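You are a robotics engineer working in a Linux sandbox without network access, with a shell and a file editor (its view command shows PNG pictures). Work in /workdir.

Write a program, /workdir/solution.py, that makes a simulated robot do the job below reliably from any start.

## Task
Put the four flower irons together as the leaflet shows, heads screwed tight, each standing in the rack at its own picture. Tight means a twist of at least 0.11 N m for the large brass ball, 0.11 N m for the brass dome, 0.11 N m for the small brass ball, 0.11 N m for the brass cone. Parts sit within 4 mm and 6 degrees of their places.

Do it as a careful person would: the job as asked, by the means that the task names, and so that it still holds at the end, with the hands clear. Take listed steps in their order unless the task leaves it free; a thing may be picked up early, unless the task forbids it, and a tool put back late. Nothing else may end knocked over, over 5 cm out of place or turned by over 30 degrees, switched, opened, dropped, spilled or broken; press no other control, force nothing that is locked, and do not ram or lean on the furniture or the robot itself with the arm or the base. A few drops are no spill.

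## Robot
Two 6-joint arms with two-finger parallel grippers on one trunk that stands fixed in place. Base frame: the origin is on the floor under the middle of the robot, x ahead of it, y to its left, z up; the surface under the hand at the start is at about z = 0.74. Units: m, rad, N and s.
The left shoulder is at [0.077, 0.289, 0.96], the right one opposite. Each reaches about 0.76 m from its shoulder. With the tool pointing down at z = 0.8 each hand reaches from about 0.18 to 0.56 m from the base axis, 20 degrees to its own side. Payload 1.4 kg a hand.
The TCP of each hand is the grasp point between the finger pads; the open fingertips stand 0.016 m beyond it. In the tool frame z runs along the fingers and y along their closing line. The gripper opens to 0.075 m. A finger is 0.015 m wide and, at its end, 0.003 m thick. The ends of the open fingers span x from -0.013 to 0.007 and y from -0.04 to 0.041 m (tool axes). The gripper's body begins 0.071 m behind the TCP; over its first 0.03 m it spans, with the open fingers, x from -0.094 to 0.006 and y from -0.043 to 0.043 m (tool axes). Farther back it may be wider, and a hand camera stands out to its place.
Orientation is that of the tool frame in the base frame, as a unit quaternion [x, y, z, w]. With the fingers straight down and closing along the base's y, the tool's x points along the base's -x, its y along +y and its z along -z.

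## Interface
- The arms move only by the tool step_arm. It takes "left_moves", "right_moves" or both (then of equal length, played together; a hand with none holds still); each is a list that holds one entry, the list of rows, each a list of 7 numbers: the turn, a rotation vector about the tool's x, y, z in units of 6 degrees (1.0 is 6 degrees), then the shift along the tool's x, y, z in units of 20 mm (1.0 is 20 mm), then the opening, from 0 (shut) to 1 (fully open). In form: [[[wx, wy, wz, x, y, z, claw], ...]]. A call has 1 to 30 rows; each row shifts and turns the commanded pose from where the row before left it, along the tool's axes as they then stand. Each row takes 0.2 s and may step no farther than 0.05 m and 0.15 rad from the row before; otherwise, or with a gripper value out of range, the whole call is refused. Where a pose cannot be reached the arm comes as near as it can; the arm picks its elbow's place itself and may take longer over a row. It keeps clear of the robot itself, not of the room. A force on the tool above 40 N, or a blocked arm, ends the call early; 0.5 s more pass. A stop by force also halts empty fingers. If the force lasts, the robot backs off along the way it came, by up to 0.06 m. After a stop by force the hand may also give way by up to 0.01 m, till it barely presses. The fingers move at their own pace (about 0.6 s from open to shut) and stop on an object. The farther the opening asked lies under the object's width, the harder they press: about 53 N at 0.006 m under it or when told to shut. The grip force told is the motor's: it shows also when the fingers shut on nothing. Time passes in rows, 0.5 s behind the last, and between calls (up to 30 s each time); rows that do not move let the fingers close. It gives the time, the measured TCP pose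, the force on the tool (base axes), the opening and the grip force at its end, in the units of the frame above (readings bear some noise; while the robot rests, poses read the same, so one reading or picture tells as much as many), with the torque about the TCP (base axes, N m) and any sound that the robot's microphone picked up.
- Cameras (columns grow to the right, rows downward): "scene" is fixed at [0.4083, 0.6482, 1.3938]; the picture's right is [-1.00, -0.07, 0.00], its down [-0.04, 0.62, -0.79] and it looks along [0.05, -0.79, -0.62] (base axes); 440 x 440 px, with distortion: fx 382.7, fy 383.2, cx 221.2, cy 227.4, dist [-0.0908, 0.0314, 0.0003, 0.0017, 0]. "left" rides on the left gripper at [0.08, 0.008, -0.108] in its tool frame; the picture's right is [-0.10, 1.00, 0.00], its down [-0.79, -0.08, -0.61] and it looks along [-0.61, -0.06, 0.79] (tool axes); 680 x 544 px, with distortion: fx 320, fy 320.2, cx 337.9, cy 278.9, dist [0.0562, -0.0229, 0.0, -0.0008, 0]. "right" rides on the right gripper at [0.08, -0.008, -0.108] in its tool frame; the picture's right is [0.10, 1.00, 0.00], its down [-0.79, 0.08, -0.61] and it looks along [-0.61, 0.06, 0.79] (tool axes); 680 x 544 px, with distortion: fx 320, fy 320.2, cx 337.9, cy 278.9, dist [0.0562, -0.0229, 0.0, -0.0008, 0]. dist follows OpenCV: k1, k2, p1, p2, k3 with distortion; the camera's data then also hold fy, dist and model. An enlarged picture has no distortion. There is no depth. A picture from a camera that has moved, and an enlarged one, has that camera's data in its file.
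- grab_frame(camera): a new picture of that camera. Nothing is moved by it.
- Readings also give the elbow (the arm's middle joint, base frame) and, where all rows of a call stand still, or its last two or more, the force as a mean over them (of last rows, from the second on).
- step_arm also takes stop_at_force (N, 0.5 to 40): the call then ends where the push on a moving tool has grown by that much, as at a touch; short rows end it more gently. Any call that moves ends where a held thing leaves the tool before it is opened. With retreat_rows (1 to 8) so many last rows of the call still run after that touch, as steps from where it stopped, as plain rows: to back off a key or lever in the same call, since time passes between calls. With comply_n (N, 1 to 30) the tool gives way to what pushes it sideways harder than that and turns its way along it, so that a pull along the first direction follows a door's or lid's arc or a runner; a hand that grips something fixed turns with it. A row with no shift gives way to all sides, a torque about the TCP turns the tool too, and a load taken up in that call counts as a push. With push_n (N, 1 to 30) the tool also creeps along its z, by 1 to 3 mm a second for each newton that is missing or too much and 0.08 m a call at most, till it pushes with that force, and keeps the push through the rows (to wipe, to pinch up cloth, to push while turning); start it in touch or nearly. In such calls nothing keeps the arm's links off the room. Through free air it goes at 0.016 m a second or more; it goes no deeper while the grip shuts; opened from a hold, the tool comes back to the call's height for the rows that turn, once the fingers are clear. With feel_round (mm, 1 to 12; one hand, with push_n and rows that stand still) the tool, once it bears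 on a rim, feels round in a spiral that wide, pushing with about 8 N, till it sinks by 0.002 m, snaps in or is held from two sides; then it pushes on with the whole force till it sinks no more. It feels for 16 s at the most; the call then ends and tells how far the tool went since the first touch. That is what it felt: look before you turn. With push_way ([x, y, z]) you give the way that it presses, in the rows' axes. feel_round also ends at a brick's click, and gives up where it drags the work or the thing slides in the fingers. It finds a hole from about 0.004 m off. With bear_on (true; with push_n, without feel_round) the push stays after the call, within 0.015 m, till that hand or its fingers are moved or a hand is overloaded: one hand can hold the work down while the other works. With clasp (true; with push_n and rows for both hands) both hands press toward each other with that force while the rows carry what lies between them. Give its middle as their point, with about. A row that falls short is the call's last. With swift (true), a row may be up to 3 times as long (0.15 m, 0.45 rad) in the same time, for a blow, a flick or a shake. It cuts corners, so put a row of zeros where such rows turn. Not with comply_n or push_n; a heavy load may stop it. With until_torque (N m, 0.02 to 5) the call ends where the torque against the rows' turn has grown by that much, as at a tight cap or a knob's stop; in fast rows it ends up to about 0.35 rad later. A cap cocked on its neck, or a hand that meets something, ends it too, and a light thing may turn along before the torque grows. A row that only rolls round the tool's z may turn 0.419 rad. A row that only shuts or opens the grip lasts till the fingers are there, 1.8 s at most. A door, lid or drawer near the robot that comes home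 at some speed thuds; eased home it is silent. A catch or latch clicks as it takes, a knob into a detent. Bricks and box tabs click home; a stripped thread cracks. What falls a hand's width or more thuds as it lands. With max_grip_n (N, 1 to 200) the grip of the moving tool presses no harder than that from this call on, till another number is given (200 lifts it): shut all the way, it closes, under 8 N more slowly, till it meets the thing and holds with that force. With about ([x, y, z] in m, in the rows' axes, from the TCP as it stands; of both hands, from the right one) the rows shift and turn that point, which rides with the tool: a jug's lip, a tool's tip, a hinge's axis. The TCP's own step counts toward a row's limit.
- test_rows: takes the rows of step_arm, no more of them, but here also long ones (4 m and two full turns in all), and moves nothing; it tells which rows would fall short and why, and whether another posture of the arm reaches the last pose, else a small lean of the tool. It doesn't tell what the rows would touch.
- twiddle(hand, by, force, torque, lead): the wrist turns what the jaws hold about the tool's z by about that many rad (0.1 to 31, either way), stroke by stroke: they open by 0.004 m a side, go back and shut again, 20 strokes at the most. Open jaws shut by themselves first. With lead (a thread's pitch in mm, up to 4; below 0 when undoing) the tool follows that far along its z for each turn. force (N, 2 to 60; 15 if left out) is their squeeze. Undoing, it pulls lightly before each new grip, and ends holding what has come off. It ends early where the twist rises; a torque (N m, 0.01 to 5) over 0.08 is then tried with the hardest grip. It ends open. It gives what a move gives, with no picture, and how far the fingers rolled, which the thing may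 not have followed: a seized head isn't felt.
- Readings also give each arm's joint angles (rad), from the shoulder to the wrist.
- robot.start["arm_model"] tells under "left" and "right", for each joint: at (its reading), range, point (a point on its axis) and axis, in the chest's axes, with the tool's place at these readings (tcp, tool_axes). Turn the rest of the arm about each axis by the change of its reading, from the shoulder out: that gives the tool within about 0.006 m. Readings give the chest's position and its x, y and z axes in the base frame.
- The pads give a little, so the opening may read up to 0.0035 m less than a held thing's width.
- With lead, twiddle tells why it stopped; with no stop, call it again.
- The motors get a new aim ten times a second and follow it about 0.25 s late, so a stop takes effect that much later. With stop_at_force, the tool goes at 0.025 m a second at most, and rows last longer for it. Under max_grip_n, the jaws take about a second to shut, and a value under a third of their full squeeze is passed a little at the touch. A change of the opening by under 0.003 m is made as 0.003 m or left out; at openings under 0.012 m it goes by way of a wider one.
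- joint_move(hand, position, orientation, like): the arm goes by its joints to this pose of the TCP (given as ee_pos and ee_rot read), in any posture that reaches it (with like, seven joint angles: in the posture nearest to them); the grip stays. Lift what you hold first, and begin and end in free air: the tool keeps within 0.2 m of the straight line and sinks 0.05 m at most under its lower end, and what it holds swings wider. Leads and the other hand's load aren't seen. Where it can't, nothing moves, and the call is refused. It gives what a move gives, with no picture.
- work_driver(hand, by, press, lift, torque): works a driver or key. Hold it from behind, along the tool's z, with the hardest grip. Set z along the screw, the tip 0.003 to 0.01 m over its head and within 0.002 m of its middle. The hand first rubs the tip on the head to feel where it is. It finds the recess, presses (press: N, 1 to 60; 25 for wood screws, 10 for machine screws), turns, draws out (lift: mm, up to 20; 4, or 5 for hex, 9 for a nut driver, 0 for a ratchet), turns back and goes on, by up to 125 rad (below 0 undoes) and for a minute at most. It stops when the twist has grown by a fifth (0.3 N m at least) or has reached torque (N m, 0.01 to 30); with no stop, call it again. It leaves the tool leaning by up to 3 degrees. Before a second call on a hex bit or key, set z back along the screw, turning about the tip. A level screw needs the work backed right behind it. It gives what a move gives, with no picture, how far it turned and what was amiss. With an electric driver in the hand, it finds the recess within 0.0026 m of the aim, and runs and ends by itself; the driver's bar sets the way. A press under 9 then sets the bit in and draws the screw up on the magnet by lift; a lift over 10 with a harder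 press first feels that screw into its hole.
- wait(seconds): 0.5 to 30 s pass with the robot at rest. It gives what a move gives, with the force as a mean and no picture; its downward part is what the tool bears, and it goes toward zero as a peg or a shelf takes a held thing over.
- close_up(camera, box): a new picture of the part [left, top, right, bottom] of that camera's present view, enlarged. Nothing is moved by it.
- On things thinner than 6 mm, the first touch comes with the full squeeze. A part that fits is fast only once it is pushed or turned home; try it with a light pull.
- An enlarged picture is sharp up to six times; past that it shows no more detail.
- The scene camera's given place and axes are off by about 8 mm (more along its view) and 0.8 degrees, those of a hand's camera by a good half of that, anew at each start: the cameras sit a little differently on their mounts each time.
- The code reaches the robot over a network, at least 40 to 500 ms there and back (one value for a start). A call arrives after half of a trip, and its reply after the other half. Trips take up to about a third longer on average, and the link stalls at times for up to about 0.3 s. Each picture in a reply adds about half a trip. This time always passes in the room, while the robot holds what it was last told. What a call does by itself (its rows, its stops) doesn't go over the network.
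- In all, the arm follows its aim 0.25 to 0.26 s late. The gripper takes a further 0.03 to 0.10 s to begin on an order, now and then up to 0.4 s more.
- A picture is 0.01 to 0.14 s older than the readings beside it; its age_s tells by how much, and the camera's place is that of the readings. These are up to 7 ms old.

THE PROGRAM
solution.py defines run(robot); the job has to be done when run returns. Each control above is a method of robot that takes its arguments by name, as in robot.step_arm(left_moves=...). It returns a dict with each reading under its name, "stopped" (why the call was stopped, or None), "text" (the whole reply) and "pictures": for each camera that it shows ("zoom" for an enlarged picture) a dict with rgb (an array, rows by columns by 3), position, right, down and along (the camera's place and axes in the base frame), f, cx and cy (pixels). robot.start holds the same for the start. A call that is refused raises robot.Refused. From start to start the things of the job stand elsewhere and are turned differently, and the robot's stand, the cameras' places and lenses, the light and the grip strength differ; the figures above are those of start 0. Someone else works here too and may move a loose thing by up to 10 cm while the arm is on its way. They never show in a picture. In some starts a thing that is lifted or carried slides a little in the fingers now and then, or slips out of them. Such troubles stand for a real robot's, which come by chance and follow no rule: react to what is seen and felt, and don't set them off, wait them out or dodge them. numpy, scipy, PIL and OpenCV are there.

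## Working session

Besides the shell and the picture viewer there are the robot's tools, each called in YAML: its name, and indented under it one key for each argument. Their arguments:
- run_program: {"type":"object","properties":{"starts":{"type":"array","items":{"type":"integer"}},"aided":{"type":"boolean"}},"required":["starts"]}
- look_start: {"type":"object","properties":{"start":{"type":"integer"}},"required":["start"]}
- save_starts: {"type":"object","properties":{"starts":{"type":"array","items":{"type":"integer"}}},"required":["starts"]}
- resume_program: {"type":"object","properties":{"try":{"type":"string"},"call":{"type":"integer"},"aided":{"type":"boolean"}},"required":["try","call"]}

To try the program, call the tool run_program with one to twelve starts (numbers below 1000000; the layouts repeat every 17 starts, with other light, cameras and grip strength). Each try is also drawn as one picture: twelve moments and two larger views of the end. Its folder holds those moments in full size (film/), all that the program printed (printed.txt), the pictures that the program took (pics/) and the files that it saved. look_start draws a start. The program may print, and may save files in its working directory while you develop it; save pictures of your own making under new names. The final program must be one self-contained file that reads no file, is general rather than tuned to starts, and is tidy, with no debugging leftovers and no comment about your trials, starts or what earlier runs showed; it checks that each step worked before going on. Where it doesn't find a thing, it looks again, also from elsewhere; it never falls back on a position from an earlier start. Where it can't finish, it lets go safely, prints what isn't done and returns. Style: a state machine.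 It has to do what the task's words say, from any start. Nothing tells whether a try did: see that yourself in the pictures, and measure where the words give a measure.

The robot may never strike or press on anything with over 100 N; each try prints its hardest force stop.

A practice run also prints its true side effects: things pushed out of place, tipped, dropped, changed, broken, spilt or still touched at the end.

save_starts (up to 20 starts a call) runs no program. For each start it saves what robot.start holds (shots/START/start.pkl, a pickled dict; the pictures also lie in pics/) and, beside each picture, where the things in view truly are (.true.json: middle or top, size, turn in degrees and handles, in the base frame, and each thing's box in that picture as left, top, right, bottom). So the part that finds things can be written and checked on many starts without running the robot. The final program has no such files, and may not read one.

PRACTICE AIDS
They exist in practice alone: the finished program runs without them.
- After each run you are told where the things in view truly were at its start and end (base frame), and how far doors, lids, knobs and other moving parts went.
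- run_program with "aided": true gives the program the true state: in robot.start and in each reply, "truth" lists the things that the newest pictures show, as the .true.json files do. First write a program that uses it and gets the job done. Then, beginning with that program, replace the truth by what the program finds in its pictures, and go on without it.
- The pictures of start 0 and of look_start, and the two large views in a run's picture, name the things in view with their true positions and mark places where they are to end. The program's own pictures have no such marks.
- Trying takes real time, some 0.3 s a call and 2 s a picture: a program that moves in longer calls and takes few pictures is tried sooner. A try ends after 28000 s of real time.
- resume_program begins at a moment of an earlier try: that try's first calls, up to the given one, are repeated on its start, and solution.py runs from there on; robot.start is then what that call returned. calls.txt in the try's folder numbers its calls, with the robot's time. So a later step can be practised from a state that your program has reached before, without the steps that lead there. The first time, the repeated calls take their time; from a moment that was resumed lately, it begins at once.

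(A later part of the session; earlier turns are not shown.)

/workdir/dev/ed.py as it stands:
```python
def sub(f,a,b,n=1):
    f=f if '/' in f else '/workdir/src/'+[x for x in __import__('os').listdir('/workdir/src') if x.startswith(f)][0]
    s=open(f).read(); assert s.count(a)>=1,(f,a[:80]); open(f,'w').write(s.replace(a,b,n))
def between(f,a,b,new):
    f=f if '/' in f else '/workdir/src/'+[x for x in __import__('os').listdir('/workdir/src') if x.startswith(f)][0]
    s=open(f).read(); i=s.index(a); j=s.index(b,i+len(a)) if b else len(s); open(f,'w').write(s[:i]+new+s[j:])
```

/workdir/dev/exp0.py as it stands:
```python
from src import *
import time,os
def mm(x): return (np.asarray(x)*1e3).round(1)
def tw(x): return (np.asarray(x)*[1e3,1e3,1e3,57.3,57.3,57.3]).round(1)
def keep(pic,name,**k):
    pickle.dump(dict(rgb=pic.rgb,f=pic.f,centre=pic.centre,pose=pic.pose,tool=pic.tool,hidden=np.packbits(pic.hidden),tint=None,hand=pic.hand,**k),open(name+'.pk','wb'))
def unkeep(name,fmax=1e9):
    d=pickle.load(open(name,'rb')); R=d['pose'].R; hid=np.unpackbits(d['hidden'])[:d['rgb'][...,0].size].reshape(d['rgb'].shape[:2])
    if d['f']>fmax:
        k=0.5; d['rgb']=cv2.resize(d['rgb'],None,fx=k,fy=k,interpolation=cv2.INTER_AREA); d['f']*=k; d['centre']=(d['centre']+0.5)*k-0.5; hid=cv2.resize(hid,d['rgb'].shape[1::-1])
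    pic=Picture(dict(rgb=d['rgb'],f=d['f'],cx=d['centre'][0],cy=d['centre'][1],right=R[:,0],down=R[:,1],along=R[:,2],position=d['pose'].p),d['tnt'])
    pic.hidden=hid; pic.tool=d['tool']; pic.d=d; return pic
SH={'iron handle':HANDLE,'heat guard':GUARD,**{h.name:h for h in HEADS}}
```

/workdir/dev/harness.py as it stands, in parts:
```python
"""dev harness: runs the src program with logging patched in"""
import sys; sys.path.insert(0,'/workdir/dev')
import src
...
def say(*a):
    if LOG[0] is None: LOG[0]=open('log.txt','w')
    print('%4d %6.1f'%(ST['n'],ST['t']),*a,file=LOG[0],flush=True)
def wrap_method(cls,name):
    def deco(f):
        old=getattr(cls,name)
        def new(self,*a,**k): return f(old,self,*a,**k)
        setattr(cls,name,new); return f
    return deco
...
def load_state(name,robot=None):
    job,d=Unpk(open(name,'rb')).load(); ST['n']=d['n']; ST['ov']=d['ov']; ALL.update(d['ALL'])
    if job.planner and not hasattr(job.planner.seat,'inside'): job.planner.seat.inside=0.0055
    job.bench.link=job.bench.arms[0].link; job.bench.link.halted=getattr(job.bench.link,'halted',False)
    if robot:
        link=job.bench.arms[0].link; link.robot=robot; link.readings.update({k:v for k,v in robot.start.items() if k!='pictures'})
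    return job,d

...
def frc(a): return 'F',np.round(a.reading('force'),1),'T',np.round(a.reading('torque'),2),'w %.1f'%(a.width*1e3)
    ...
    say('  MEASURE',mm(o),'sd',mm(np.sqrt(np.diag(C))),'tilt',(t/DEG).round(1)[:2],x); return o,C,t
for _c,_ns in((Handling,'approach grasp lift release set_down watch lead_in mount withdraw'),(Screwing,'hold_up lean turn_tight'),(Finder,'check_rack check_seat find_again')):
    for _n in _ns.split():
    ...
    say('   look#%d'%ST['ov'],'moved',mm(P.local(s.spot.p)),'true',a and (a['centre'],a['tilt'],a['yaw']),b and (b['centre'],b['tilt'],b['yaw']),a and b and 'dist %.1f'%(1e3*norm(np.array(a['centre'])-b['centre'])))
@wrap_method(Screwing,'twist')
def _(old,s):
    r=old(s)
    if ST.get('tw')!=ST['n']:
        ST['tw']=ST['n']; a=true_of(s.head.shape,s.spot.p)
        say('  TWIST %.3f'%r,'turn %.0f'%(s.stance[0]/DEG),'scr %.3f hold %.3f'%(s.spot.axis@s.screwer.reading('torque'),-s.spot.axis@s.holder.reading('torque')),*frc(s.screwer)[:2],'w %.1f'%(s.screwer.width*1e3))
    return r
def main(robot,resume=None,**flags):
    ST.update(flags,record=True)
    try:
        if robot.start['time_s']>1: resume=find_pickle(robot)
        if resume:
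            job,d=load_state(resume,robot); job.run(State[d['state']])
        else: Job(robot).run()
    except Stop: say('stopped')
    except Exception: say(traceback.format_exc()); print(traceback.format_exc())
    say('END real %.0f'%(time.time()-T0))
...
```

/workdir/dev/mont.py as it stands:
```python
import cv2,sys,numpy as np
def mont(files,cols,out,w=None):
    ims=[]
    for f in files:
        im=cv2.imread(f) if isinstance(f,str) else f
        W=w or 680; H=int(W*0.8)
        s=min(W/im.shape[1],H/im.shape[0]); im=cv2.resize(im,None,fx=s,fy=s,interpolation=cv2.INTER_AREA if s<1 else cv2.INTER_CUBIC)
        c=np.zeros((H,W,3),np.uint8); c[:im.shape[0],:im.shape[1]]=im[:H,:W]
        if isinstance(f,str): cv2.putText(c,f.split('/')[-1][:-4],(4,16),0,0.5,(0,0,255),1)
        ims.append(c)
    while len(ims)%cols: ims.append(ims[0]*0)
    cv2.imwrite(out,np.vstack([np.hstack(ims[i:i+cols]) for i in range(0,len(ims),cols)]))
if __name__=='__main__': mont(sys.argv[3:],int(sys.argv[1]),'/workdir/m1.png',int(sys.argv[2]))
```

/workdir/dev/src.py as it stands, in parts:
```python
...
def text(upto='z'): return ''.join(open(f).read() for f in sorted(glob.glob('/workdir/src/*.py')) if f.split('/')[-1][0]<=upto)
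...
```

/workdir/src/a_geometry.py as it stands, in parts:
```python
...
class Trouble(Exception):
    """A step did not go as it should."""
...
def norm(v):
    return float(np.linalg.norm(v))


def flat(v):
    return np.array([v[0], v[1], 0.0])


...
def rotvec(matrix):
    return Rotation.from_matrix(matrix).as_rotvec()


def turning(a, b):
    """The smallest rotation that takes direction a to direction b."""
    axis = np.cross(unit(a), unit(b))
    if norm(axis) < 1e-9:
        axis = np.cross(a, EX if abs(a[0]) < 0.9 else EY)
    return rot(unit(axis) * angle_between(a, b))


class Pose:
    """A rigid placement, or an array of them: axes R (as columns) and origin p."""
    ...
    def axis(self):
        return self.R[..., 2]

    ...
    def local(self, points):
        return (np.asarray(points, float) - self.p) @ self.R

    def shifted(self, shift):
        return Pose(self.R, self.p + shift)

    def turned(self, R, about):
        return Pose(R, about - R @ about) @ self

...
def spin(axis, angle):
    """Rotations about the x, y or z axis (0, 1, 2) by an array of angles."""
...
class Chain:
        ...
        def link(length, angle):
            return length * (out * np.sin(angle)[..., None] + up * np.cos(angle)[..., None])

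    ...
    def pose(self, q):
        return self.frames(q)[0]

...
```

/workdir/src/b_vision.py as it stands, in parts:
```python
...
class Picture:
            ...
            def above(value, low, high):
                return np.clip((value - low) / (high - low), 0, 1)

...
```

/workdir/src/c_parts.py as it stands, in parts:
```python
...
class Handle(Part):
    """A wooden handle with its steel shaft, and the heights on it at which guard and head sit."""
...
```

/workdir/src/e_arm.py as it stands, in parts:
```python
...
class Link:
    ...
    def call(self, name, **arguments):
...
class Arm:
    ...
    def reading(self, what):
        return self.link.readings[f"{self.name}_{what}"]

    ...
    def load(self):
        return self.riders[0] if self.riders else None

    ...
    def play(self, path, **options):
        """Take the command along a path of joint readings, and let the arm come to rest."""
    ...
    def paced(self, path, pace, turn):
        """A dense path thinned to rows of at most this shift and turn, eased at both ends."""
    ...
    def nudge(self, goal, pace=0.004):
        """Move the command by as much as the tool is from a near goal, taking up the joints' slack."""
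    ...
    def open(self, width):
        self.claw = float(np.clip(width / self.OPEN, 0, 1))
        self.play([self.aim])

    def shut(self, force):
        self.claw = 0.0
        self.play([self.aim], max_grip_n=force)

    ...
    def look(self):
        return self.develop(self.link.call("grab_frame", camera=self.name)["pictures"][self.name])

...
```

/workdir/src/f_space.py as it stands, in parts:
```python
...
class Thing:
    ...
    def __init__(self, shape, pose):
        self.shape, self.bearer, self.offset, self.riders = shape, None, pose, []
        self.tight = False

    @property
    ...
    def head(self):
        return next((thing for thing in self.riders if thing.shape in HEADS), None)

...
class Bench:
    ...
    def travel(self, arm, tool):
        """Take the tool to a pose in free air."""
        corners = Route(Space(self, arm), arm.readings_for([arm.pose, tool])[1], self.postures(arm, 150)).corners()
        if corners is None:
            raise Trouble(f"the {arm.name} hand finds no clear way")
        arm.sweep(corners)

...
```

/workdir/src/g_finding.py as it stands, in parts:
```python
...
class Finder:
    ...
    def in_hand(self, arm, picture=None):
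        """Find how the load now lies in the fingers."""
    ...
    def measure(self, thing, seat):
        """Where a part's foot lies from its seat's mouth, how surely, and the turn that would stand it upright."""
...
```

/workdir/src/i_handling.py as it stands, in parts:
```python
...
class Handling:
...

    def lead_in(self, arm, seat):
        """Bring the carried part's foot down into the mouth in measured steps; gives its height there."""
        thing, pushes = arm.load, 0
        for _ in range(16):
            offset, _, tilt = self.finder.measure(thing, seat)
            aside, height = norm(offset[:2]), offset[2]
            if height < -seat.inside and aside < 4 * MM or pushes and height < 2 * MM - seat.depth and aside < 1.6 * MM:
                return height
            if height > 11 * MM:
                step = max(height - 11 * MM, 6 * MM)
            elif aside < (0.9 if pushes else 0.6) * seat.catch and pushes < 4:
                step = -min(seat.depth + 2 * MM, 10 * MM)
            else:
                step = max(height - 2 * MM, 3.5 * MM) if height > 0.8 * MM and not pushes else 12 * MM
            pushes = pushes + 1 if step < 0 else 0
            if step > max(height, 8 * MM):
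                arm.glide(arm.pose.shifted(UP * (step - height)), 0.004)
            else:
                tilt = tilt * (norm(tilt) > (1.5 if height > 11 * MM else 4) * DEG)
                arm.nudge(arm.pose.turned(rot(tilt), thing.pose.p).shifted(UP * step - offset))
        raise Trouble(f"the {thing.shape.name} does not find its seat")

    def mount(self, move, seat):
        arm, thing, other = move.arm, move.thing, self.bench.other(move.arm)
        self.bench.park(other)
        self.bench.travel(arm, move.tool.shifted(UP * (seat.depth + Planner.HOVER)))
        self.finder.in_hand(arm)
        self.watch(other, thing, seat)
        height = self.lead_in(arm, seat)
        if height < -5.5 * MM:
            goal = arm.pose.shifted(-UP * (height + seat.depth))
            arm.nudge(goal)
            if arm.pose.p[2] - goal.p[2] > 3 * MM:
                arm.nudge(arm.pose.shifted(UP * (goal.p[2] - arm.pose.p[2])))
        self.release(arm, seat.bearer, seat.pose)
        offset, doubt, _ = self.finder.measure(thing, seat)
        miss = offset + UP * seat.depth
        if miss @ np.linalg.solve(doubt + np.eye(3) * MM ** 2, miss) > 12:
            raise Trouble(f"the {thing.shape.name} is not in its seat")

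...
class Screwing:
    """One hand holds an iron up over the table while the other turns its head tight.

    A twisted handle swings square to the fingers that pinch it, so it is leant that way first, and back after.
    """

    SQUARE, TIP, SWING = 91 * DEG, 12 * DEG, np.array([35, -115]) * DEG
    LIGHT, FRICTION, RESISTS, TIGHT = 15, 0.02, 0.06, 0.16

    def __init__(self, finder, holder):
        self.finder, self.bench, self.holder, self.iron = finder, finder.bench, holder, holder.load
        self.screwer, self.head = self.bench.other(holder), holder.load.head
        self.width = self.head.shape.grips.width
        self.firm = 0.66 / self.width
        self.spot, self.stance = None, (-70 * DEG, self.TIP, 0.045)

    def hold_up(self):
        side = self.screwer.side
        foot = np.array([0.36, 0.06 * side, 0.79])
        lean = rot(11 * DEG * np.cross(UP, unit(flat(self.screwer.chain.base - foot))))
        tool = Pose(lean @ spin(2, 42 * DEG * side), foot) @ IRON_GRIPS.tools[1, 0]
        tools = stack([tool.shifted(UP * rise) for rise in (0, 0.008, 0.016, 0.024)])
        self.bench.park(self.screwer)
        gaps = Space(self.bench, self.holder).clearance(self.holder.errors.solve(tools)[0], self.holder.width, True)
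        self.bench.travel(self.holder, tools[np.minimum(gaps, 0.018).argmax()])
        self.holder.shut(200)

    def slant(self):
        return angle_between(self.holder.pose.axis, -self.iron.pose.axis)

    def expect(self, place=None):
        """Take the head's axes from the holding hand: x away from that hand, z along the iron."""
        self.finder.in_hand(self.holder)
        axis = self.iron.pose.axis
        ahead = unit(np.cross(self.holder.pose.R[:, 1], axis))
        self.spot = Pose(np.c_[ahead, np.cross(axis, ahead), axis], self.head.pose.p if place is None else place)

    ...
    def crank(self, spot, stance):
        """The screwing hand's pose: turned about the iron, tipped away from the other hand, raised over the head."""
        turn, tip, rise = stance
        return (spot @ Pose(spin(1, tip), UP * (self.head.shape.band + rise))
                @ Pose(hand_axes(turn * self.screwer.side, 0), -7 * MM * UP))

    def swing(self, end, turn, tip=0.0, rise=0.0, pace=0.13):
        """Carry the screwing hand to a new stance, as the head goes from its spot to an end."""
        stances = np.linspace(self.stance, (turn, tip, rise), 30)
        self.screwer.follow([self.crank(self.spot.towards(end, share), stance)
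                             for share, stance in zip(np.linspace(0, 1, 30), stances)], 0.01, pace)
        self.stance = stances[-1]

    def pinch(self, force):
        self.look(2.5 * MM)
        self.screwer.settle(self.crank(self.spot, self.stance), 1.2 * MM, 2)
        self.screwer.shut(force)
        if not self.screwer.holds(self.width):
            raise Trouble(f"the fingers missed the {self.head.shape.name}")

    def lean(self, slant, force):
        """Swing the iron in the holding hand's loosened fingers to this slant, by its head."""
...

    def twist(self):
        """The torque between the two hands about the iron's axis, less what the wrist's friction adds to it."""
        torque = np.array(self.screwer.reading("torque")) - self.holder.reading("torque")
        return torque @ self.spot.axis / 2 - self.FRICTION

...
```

```bash
cd /workdir && cp -r src dev/src_bak_034 && cat > /tmp/e1.py <<'EOF'
import sys; sys.path.insert(0,'/workdir/dev')
from ed import *
between('i','    def lead_in(self, arm, seat):','    def mount(self, move, seat):','''    def line_up(self, arm, seat):
        """Bring the carried part's foot just over the mouth, in measured steps; gives its offset from the mouth."""
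        for _ in range(10):
            offset, _, tilt = self.finder.measure(arm.load, seat)
            height, far = offset[2], offset[2] > 11 * MM
            if not far and norm(offset[:2]) < 0.6 * seat.catch:
                return offset
            if height < 0.8 * MM:
                arm.nudge(arm.pose.shifted(UP * (7 * MM - height)))
            else:
                level = max(height - 11 * MM, 6 * MM) if far else max(height - 2 * MM, 3.5 * MM)
                upright = rot(tilt * (norm(tilt) > (1.5 if far else 4) * DEG))
                arm.nudge(arm.pose.turned(upright, arm.load.pose.p).shifted(UP * level - offset))
        raise Trouble(f"the {arm.load.shape.name} does not come over its seat")

    def lead_in(self, arm, seat):
        """Lower the foot into the mouth and give its height there. On the rim it sticks, and is lifted to go aside."""
        deep = min(seat.depth + 2 * MM, seat.inside + 3 * MM)
        for _ in range(3):
            offset, push = self.line_up(arm, seat), deep
            arm.nudge(arm.pose.shifted(-UP * push - offset))
            for left in range(6, -1, -1):
                offset = self.finder.measure(arm.load, seat)[0]
                aside, height = norm(offset[:2]), offset[2]
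                if height < -seat.inside and aside < 4 * MM or height < 2 * MM - seat.depth and aside < 1.6 * MM:
                    return height
                if aside > 4 * MM or not left:
                    break
                if (aside < 1.3 * MM or height < -4.3 * MM) and push < deep + 8 * MM:
                    arm.nudge(arm.pose.shifted(-UP * 5 * MM - flat(offset)))
                    push += 5 * MM
                else:
                    arm.nudge(arm.pose.shifted(UP * (push + 4 * MM) - 0.8 * flat(offset)))
                    arm.nudge(arm.pose.shifted(-UP * (deep + 4 * MM)))
                    push = deep
            arm.nudge(arm.pose.shifted(UP * (push + 9 * MM)))
        raise Trouble(f"the {arm.load.shape.name} does not find its seat")

''')
sub('i','''    SQUARE, TIP, SWING = 91 * DEG, 12 * DEG, np.array([35, -115]) * DEG
    LIGHT, FRICTION, RESISTS, TIGHT = 15, 0.02, 0.06, 0.16
''','''    SQUARE, CARRY, TIP, SWING = 91 * DEG, 67 * DEG, 12 * DEG, np.array([35, -115]) * DEG
    LIGHT, FREE_RUN = 15, 6 * np.pi
    FRICTION, RESISTS, TIGHT = 0.02, 0.06, 0.16
''')
sub('i','''        self.spot, self.stance = None, (-70 * DEG, self.TIP, 0.045)
''','''        self.spot = self.stance = None
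''')
sub('i','foot = np.array([0.36, 0.06 * side, 0.79])','foot = np.array([0.34, 0.06 * side, 0.79])')
sub('i','spin(2, 42 * DEG * side)','spin(2, 48 * DEG * side)')
between('i','    def twist(self):',None,'''    def torque(self):
        """The torque between the two hands about the iron's axis, less what the wrist's friction adds to it."""
        torque = np.array(self.screwer.reading("torque")) - self.holder.reading("torque")
        return torque @ self.spot.axis / 2 - self.FRICTION

    def twist(self):
        """The twist that the head bears; where it seems to resist, as the mean of some further readings."""
        if self.torque() < self.RESISTS:
            return self.torque()
        torques = []
        for _ in range(4):
            self.bench.link.call("wait", seconds=0.5)
            torques.append(self.torque())
        return np.mean(torques)

    def stroke(self, line, force):
        """Turn the head on, in steps that shorten toward its seat, till it is tight or slips; gives the last twist."""
        turn, last = self.SWING[::self.screwer.side]
        self.swing(self.spot, turn)
        self.pinch(force)
        if norm(line.local(self.spot.p)[:2]) > 9 * MM:
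            raise Trouble("the iron has slid in the fingers")
        step, twist, resisted = 10 * DEG, 0.0, 0
        while abs(last - turn) > DEG and twist < self.TIGHT and resisted < 5:
            step = min(step if self.head.turned > self.FREE_RUN else 75 * DEG, abs(last - turn))
            turn, end = turn - step * self.screwer.side, line.shifted(line.axis * line.local(self.spot.p)[2])
            self.head.turned += step
            self.swing(end, turn)
            self.spot, twist = end, self.twist()
            resisted += twist > self.RESISTS
            step = (10 if twist > self.RESISTS else 30) * DEG
        self.screwer.open(self.width + 0.02)
        return twist

    def turn_tight(self):
        """Screw the head on with a light grip, then tighten it with a grip that slips before the thread suffers."""
        self.look(2.5 * MM)
        line, force = self.spot, self.LIGHT
        for _ in range(24):
            force = max(force, self.firm) if self.head.turned > self.FREE_RUN else force
            twist = self.stroke(line, force)
            if twist >= self.TIGHT:
                self.head.tight, self.head.offset = True, Pose(p=UP * Handle.THREAD_END)
                return self.swing(self.spot, 0, self.TIP)
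            if twist > self.RESISTS:
                force *= 1.15
        raise Trouble(f"the {self.head.shape.name} does not come tight")

    def reach_head(self):
        """Bring the screwing hand's open fingers round the head, from above."""
        self.expect()
        tip = self.TIP * (self.slant() < 80 * DEG)
        self.stance = (-70 * DEG, tip, 0.045)
        self.screwer.open(self.width + 0.02)
        self.bench.travel(self.screwer, self.crank(self.spot, self.stance))
        self.look(5 * MM)
        self.swing(self.spot, 0, tip, 0.025)
        self.look(3 * MM)
        self.swing(self.spot, 0, self.TIP)

    def run(self):
        if self.head.tight and abs(self.slant() - self.CARRY) < 8 * DEG:
            return
        self.hold_up()
        self.reach_head()
        if not self.head.tight:
            if abs(self.slant() - self.SQUARE) > 6 * DEG:
                self.lean(self.SQUARE, self.LIGHT)
                self.expect(self.spot.p)
            self.turn_tight()
            self.expect(self.spot.p)
        self.lean(self.CARRY, self.firm)
        self.swing(self.spot, 0, self.TIP, 0.045)
        self.holder.shut(HANDLE.grips.force)
        self.finder.in_hand(self.holder)
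''')
sub('f','        self.tight = False\n','        self.turned, self.tight = 0.0, False\n')
sub('/workdir/dev/harness.py',"'approach grasp lift release set_down watch lead_in mount withdraw'","'approach grasp lift release set_down watch line_up lead_in mount withdraw'")
sub('/workdir/dev/harness.py',"    if job.planner and not hasattr","    for t in job.bench.things: t.turned=getattr(t,'turned',0.0)\n    if job.planner and not hasattr")
between('/workdir/dev/harness.py',"@wrap_method(Screwing,'twist')","def main(",'''@wrap_method(Screwing,'twist')
def _(old,s):
    first=s.torque(); r=old(s)
    say('  TWIST %.3f first %.3f'%(r,first),'turn %.0f sum %.0f'%(s.stance[0]/DEG,s.head.turned/DEG),'scr %.3f hold %.3f'%(s.spot.axis@s.screwer.reading('torque'),-s.spot.axis@s.holder.reading('torque')),*frc(s.screwer)[:2],'w %.1f'%(s.screwer.width*1e3))
    return r
''')
EOF
python3 /tmp/e1.py && cat dev/src.py && python3 -c "
import sys; sys.path.insert(0,'dev')
import harness, src
print([ (i,len(l)) for i,l in enumerate(src.text().split('\n')) if len(l)>120])"; grep -n "TWIST" runs/034_start23/log.txt | tail -22 | cut -c1-140
```

```text
import glob,sys,json,pickle
def text(upto='z'): return ''.join(open(f).read() for f in sorted(glob.glob('/workdir/src/*.py')) if f.split('/')[-1][0]<=upto)
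for f in sorted(glob.glob('/workdir/src/*.py')): exec(compile(open(f).read(),f,'exec'),globals())
np.set_printoptions(precision=4,suppress=True,linewidth=200)
def loadpic(f,tint=(0.17,0.03)):
    d=json.load(open(f[:-3]+'json')); d['rgb']=cv2.imread(f)[...,::-1]; return Picture(d,tint)
def tint_of(f):
    c=log_colours(cv2.imread(f)[...,::-1],1)[440:520,200:480].reshape(-1,3); return np.median(c,0)[1:]+[0.13,0.035]
def overlay(pic,items,crop=None,scale=1,in_front=()):
    im=cv2.resize(np.ascontiguousarray(pic.rgb[...,::-1]),None,fx=scale,fy=scale,interpolation=cv2.INTER_CUBIC); U=[]
    for shape,pose in items:
        s=Sight(pic,shape,pose,pose.p,in_front,4)
        if len(s.uv)==0: continue
        g,ok=s.offsets(3); U.append(s.uv)
        for u,o,gg in zip(s.uv,ok,g): cv2.circle(im,tuple(int(x) for x in ((u+0.5)*scale-0.5)*16),12,(0,255,0) if o and abs(gg)<1.5 else (0,0,255),-1,cv2.LINE_AA,4)
    if crop and U:
        U=np.vstack(U)*scale; a=np.maximum(U.min(0)-crop,0).astype(int); b=(U.max(0)+crop).astype(int); im=im[a[1]:b[1],a[0]:b[0]]
    return im
from mont import mont
[(1109, 121), (1784, 121)]
810: 474  912.7   TWIST 0.001 turn -55 scr 0.061 hold -0.020 F [-1.4 -0.9  0.4] w 29.9
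811: 475  914.9   TWIST -0.010 turn -25 scr 0.007 hold 0.012 F [2.8 0.6 0.5] w 29.9
812: 476  917.4   TWIST -0.038 turn 5 scr -0.024 hold -0.012 F [ 0.5  0.3 -0.4] w 29.9
813: 477  919.8   TWIST -0.023 turn 35 scr 0.045 hold -0.051 F [ 1.5 -0.1  0.4] w 29.9
819: 484  935.1   TWIST -0.004 turn -85 scr 0.043 hold -0.010 F [-2.  -1.4 -0.3] w 30.2
820: 485  937.5   TWIST 0.005 turn -55 scr 0.051 hold -0.002 F [1.5 0.8 1.3] w 30.2
821: 486  939.8   TWIST -0.027 turn -25 scr 0.030 hold -0.045 F [2.9 0.7 0.8] w 30.2
822: 487  942.2   TWIST 0.056 turn 5 scr 0.110 hold 0.042 F [-3.9 -1.5  0.1] w 30.2
823: 488  944.6   TWIST -0.066 turn 35 scr -0.053 hold -0.039 F [6.1 2.3 0.2] w 30.2
828: 494  958.8   TWIST -0.010 turn -85 scr 0.036 hold -0.015 F [0.6 0.4 1.1] w 29.9
829: 495  961.2   TWIST -0.006 turn -55 scr 0.057 hold -0.029 F [1.8 0.2 1.9] w 29.9
830: 496  963.4   TWIST 0.012 turn -25 scr 0.050 hold 0.015 F [0.6 0.6 0.5] w 29.9
831: 497  965.8   TWIST -0.021 turn 5 scr 0.042 hold -0.044 F [1.6 0.5 0.5] w 29.9
832: 498  968.2   TWIST -0.001 turn 35 scr 0.049 hold -0.011 F [2.3 1.  0.1] w 29.9
838: 505  983.5   TWIST -0.001 turn -85 scr 0.050 hold -0.011 F [2.4 2.7 0.5] w 29.9
839: 506  985.9   TWIST -0.008 turn -55 scr 0.037 hold -0.012 F [0.9 0.5 1.2] w 29.9
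840: 507  988.1   TWIST 0.071 turn -25 scr 0.124 hold 0.057 F [-2.9  0.2 -0.4] w 29.9
841: 508  991.1   TWIST 0.164 turn 5 scr 0.217 hold 0.152 F [ 2.1  0.9 -0.4] w 29.6
846: 514 1004.1   TWIST 0.227 turn -85 scr 0.276 hold 0.219 F [-2.5 -2.3  0.4] w 29.6
847: 515 1007.0   TWIST 0.091 turn -55 scr 0.114 hold 0.107 F [1.6 1.1 1.3] w 28.1
852: 521 1019.2   TWIST 0.229 turn -85 scr 0.305 hold 0.194 F [-0.7 -1.3  0.3] w 29.4
853: 522 1021.7   TWIST 0.056 turn -55 scr 0.098 hold 0.055 F [-5.1 -0.6 -0.2] w 25.2
```

```bash
cd /workdir && nproc && free -g | head -2 && python3 -c "
import sys; sys.path.insert(0,'dev')
import src
for l in src.text().split('\n'):
    if len(l)>120: print(l)"
```

```text
2
               total        used        free      shared  buff/cache   available
Mem:               3           0           3           0           0           3
        self.play(self.paced(self.aim + path - path[0] + 0.7 * np.outer(np.minimum(2 * shares, 1), take_up), pace, 0.04))
            tilts.append((rotvec(turning(part.pose.axis, UP))[:2], part.covariance[3:5, 3:5] + np.eye(2) * DEG ** 2 / 4))
```

```bash
cd /workdir && cat > /tmp/e2.py <<'EOF'
import sys; sys.path.insert(0,'/workdir/dev')
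from ed import *
sub('e','''        self.play(self.paced(self.aim + path - path[0] + 0.7 * np.outer(np.minimum(2 * shares, 1), take_up), pace, 0.04))
''','''        commands = self.aim + path - path[0] + 0.7 * np.outer(np.minimum(2 * shares, 1), take_up)
        self.play(self.paced(commands, pace, 0.04))
''')
sub('g','''            tilts.append((rotvec(turning(part.pose.axis, UP))[:2], part.covariance[3:5, 3:5] + np.eye(2) * DEG ** 2 / 4))
''','''            upright = rotvec(turning(part.pose.axis, UP))[:2]
            tilts.append((upright, part.covariance[3:5, 3:5] + np.eye(2) * (0.5 * DEG) ** 2))
''')
EOF
python3 /tmp/e2.py && python3 -c "
import sys; sys.path.insert(0,'dev')
import harness"
```

```text
(no output)
```

run_program:
  starts: [23,18,29,32]
  aided: true

```text
start 23: the program ran to its end; ended at 1600 s after 836 calls; force stops 0; side effects: none; picture: runs/035_start23/film.png
truly, at the start (base frame, m): iron rack middle [0.502, 0.065, 0.764], turned 91.0 degrees; iron handle middle [0.293, 0.278, 0.757], turned -77.0 degrees; heat guard middle [0.4, -0.016, 0.757], turned -3.0 degrees; iron handle middle [0.305, 0.224, 0.757], turned -78.0 degrees; heat guard middle [0.288, -0.274, 0.757], turned 84.0 degrees; iron handle middle [0.316, 0.173, 0.757], turned -78.0 degrees; heat guard middle [0.257, -0.153, 0.757], turned 107.0 degrees; iron handle middle [0.328, 0.12, 0.757], turned -78.0 degrees; heat guard middle [0.279, -0.076, 0.757], turned -115.0 degrees; large brass ball middle [0.488, -0.129, 0.754], turned -23.0 degrees; brass dome middle [0.288, -0.372, 0.755], turned 67.0 degrees; small brass ball middle [0.229, -0.087, 0.749], turned -160.0 degrees; brass cone middle [0.307, -0.074, 0.749], turned 140.0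 degrees; handle rest middle [0.29, 0.194, 0.745], turned -78.0 degrees; peg board middle [0.374, -0.21, 0.748], turned -83.0 degrees; stem sleeve middle [0.264, 0.4, 0.759], turned -90.0 degrees
truly, at the end (base frame, m): iron rack middle [0.502, 0.065, 0.764], turned 91.0 degrees; iron handle middle [0.505, -0.039, 0.822], turned -124.0 degrees; heat guard middle [0.501, 0.171, 0.869], turned 27.0 degrees; iron handle middle [0.503, 0.031, 0.822], turned -119.0 degrees; heat guard middle [0.504, 0.031, 0.869], turned 104.0 degrees; iron handle middle [0.501, 0.101, 0.822], turned -145.0 degrees; heat guard middle [0.501, 0.101, 0.869], turned 177.0 degrees; iron handle middle [0.5, 0.171, 0.822], turned -133.0 degrees; heat guard middle [0.505, -0.04, 0.869], turned -23.0 degrees; large brass ball middle [0.505, -0.039, 0.907], turned -96.0 degrees; brass dome middle [0.503, 0.031, 0.901], turned 138.0 degrees; small brass ball middle [0.229, -0.087, 0.749], turned -160.0 degrees; brass cone middle [0.31, -0.067, 0.749], turned -141.0 degrees; leaflet middle [0.689, -0.087, 0.873], turned -91.0 degrees; peg board middle [0.374, -0.21, 0.748], turned -83.0 degrees; handle rest middle [0.289, 0.195, 0.745], turned -77.0 degrees
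setting the small brass ball on: no grip brings the small brass ball to its seat
setting the small brass ball on: no grip brings the small brass ball to its seat
setting the small brass ball on: the cameras do not see the large brass ball at its seat
setting the small brass ball on: no grip brings the small brass ball to its seat
setting the small brass ball on: the cameras do not see the large brass ball at its seat

start 18: the program ran to its end; ended at 939 s after 488 calls; force stops 0; side effects: none; picture: runs/035_start18/film.png
truly, at the start (base frame, m): iron rack middle [0.507, 0.149, 0.764], turned -48.0 degrees; iron handle middle [0.231, 0.224, 0.757], turned -53.0 degrees; heat guard middle [0.607, -0.074, 0.757], turned 16.0 degrees; iron handle middle [0.264, 0.18, 0.757], turned -53.0 degrees; heat guard middle [0.423, 0.083, 0.757], turned -153.0 degrees; iron handle middle [0.295, 0.139, 0.757], turned -53.0 degrees; heat guard middle [0.459, 0.023, 0.757], turned -116.0 degrees; iron handle middle [0.329, 0.095, 0.757], turned -53.0 degrees; heat guard middle [0.705, -0.127, 0.757], turned 109.0 degrees; large brass ball middle [0.558, -0.229, 0.754], turned 51.0 degrees; brass dome middle [0.471, -0.131, 0.755], turned -108.0 degrees; small brass ball middle [0.601, -0.323, 0.749], turned -92.0 degrees; brass cone middle [0.375, 0.012, 0.749], turned 8.0 degrees; handle rest middle [0.263, 0.147, 0.745], turned -53.0 degrees; leaf sprig middle [0.144, 0.363, 0.746], turned -45.0 degrees; leaf sprig middle [0.191, 0.41, 0.746], turned -45.0 degrees
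truly, at the end (base frame, m): iron rack middle [0.507, 0.149, 0.764], turned -48.0 degrees; iron handle middle [0.577, 0.071, 0.822], turned -104.0 degrees; heat guard middle [0.53, 0.122, 0.869], turned 4.0 degrees; iron handle middle [0.53, 0.123, 0.822], turned -99.0 degrees; heat guard middle [0.484, 0.176, 0.869], turned -136.0 degrees; iron handle middle [0.484, 0.175, 0.822], turned -118.0 degrees; heat guard middle [0.437, 0.227, 0.869], turned -108.0 degrees; iron handle middle [0.437, 0.228, 0.822], turned -128.0 degrees; heat guard middle [0.577, 0.071, 0.869], turned 129.0 degrees; large brass ball middle [0.558, -0.229, 0.754], turned 51.0 degrees; brass dome middle [0.471, -0.131, 0.755], turned -108.0 degrees; small brass ball middle [0.601, -0.323, 0.749], turned -92.0 degrees; brass cone middle [0.375, 0.012, 0.749], turned 8.0 degrees; peg board middle [0.55, -0.1, 0.748], turned -45.0 degrees; leaf sprig middle [0.191, 0.41, 0.746], turned -45.0 degrees; leaf sprig middle [0.144, 0.363, 0.746], turned -45.0 degrees
setting the large brass ball on: the hand does not get at the large brass ball
setting the large brass ball on: the hand does not get at the large brass ball
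setting the large brass ball on: the hand does not get at the large brass ball
setting the large brass ball on: the hand does not get at the large brass ball
setting the large brass ball on: the hand does not get at the large brass ball

start 29: the program ran to its end; ended at 2592 s after 1343 calls; force stops 0; side effects: none; picture: runs/035_start29/film.png
truly, at the start (base frame, m): iron rack middle [0.58, -0.155, 0.764], turned -90.0 degrees; iron handle middle [0.403, 0.227, 0.757], turned -93.0 degrees; heat guard middle [0.402, -0.241, 0.757], turned 133.0 degrees; iron handle middle [0.4, 0.172, 0.757], turned -93.0 degrees; heat guard middle [0.389, -0.446, 0.757], turned 40.0 degrees; iron handle middle [0.397, 0.121, 0.757], turned -93.0 degrees; heat guard middle [0.48, -0.081, 0.757], turned -106.0 degrees; iron handle middle [0.394, 0.066, 0.757], turned -93.0 degrees; heat guard middle [0.382, -0.17, 0.757], turned 0.0 degrees; large brass ball middle [0.374, -0.016, 0.754], turned -136.0 degrees; brass dome middle [0.319, -0.018, 0.755], turned 73.0 degrees; small brass ball middle [0.522, 0.071, 0.749], turned -159.0 degrees; brass cone middle [0.483, -0.214, 0.758], turned -104.0 degrees; handle rest middle [0.378, 0.148, 0.745], turned -93.0 degrees; peg board middle [0.467, -0.236, 0.748], turned -89.0 degrees; stem sleeve middle [0.364, 0.35, 0.759], turned -90.0 degrees
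truly, at the end (base frame, m): iron rack middle [0.58, -0.155, 0.764], turned -90.0 degrees; iron handle middle [0.58, -0.19, 0.822], turned -114.0 degrees; heat guard middle [0.58, -0.189, 0.869], turned 162.0 degrees; iron handle middle [0.581, -0.12, 0.822], turned -118.0 degrees; heat guard middle [0.579, -0.26, 0.869], turned 17.0 degrees; iron handle middle [0.581, -0.05, 0.822], turned -137.0 degrees; heat guard middle [0.581, -0.051, 0.869], turned -83.0 degrees; iron handle middle [0.579, -0.261, 0.822], turned -88.0 degrees; heat guard middle [0.581, -0.121, 0.869], turned 5.0 degrees; large brass ball middle [0.581, -0.05, 0.907], turned -177.0 degrees; brass dome middle [0.581, -0.12, 0.901], turned 40.0 degrees; small brass ball middle [0.58, -0.19, 0.901], turned 174.0 degrees; brass cone middle [0.579, -0.261, 0.907], turned -124.0 degrees; stem sleeve middle [0.364, 0.35, 0.759], turned -90.0 degrees; flower heart middle [0.364, 0.4, 0.756], turned -90.0 degrees; calyx middle [0.364, 0.45, 0.754], turned -90.0 degrees
guard for the brass dome: stopped in row 7 (right hand): the held thing left the tool; the commanded pose is now the measured one
All four irons stand in the rack.

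start 32: the program ran to its end; ended at 2463 s after 1481 calls; force stops 0; side effects: none; picture: runs/035_start32/film.png
truly, at the start (base frame, m): iron rack middle [0.599, -0.107, 0.764], turned 92.0 degrees; iron handle middle [0.446, 0.151, 0.757], turned -87.0 degrees; heat guard middle [0.39, -0.299, 0.757], turned -68.0 degrees; iron handle middle [0.449, 0.096, 0.757], turned -87.0 degrees; heat guard middle [0.626, -0.377, 0.757], turned 5.0 degrees; iron handle middle [0.452, 0.044, 0.757], turned -87.0 degrees; heat guard middle [0.389, -0.362, 0.757], turned -4.0 degrees; iron handle middle [0.454, -0.011, 0.757], turned -87.0 degrees; heat guard middle [0.341, -0.172, 0.757], turned 82.0 degrees; large brass ball middle [0.396, -0.129, 0.754], turned -109.0 degrees; brass dome middle [0.451, -0.278, 0.763], turned 160.0 degrees; small brass ball middle [0.454, -0.087, 0.749], turned 116.0 degrees; brass cone middle [0.373, -0.235, 0.749], turned -98.0 degrees; peg board middle [0.46, -0.242, 0.748], turned -88.0 degrees; handle rest middle [0.429, 0.069, 0.745], turned -87.0 degrees; stem sleeve middle [0.364, 0.3, 0.759], turned -90.0 degrees
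truly, at the end (base frame, m): iron rack middle [0.599, -0.107, 0.764], turned 92.0 degrees; iron handle middle [0.603, -0.212, 0.822], turned 174.0 degrees; heat guard middle [0.604, -0.212, 0.869], turned -116.0 degrees; iron handle middle [0.6, -0.142, 0.822], turned -136.0 degrees; heat guard middle [0.599, -0.072, 0.869], turned 23.0 degrees; iron handle middle [0.598, -0.072, 0.822], turned -163.0 degrees; heat guard middle [0.601, -0.142, 0.869], turned 15.0 degrees; iron handle middle [0.596, -0.003, 0.822], turned -53.0 degrees; heat guard middle [0.596, -0.002, 0.869], turned 139.0 degrees; large brass ball middle [0.603, -0.212, 0.907], turned 112.0 degrees; brass dome middle [0.6, -0.142, 0.901], turned -79.0 degrees; small brass ball middle [0.598, -0.072, 0.901], turned -178.0 degrees; brass cone middle [0.596, -0.003, 0.907], turned -150.0 degrees; flower heart middle [0.364, 0.35, 0.756], turned -90.0 degrees; stem sleeve middle [0.364, 0.3, 0.759], turned -90.0 degrees; small parts board middle [0.364, 0.425, 0.747], turned -90.0 degrees
handle for the large brass ball: the fingers missed the handle
setting the large brass ball on: the large brass ball is not in its seat
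All four irons stand in the rack.
```

```bash
cd /workdir && for s in 23 18 29 32; do echo == $s; ls -l --time-style=full-iso runs/035_start$s/log.txt | awk '{print $7}'; tail -1 runs/035_start$s/log.txt; grep TROUBLE runs/035_start$s/log.txt | cut -c1-200; done
```

```text
== 23
22:56:47.148995565
 836 1598.4 END real 1463
 734 1446.0 TROUBLE no grip brings the small brass ball to its seat [('pick', 125)]
 771 1501.0 TROUBLE no grip brings the small brass ball to its seat [('pick', 125)]
 781 1512.5 TROUBLE the cameras do not see the large brass ball at its seat [('inspect', 165), ('check_iron', 353), ('measure', 325)]
 825 1584.7 TROUBLE no grip brings the small brass ball to its seat [('pick', 125)]
 836 1598.4 TROUBLE the cameras do not see the large brass ball at its seat [('inspect', 165), ('check_iron', 353), ('measure', 325)]
== 18
22:45:18.364989723
 488  939.0 END real 773
 380  665.1 TROUBLE the hand does not get at the large brass ball [('pick', 143)]
 408  745.7 TROUBLE the hand does not get at the large brass ball [('pick', 143)]
 434  806.9 TROUBLE the hand does not get at the large brass ball [('pick', 143)]
 462  876.9 TROUBLE the hand does not get at the large brass ball [('pick', 143)]
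 488  939.0 TROUBLE the hand does not get at the large brass ball [('pick', 143)]
== 29
23:14:21.573063248
1343 2592.3 END real 2517
 275  503.0 TROUBLE stopped in row 7 (right hand): the held thing left the tool; the commanded pose is now the measured one [('place', 157), ('mount', 111), ('travel', 248), ('sweep', 126), ('play', 9
== 32
23:13:03.273059946
1481 2463.0 END real 2438
 104  158.3 TROUBLE the fingers missed the handle [('pick', 140), ('grasp', 24)]
 469  726.8 TROUBLE the large brass ball is not in its seat [('place', 157), ('mount', 124)]
```

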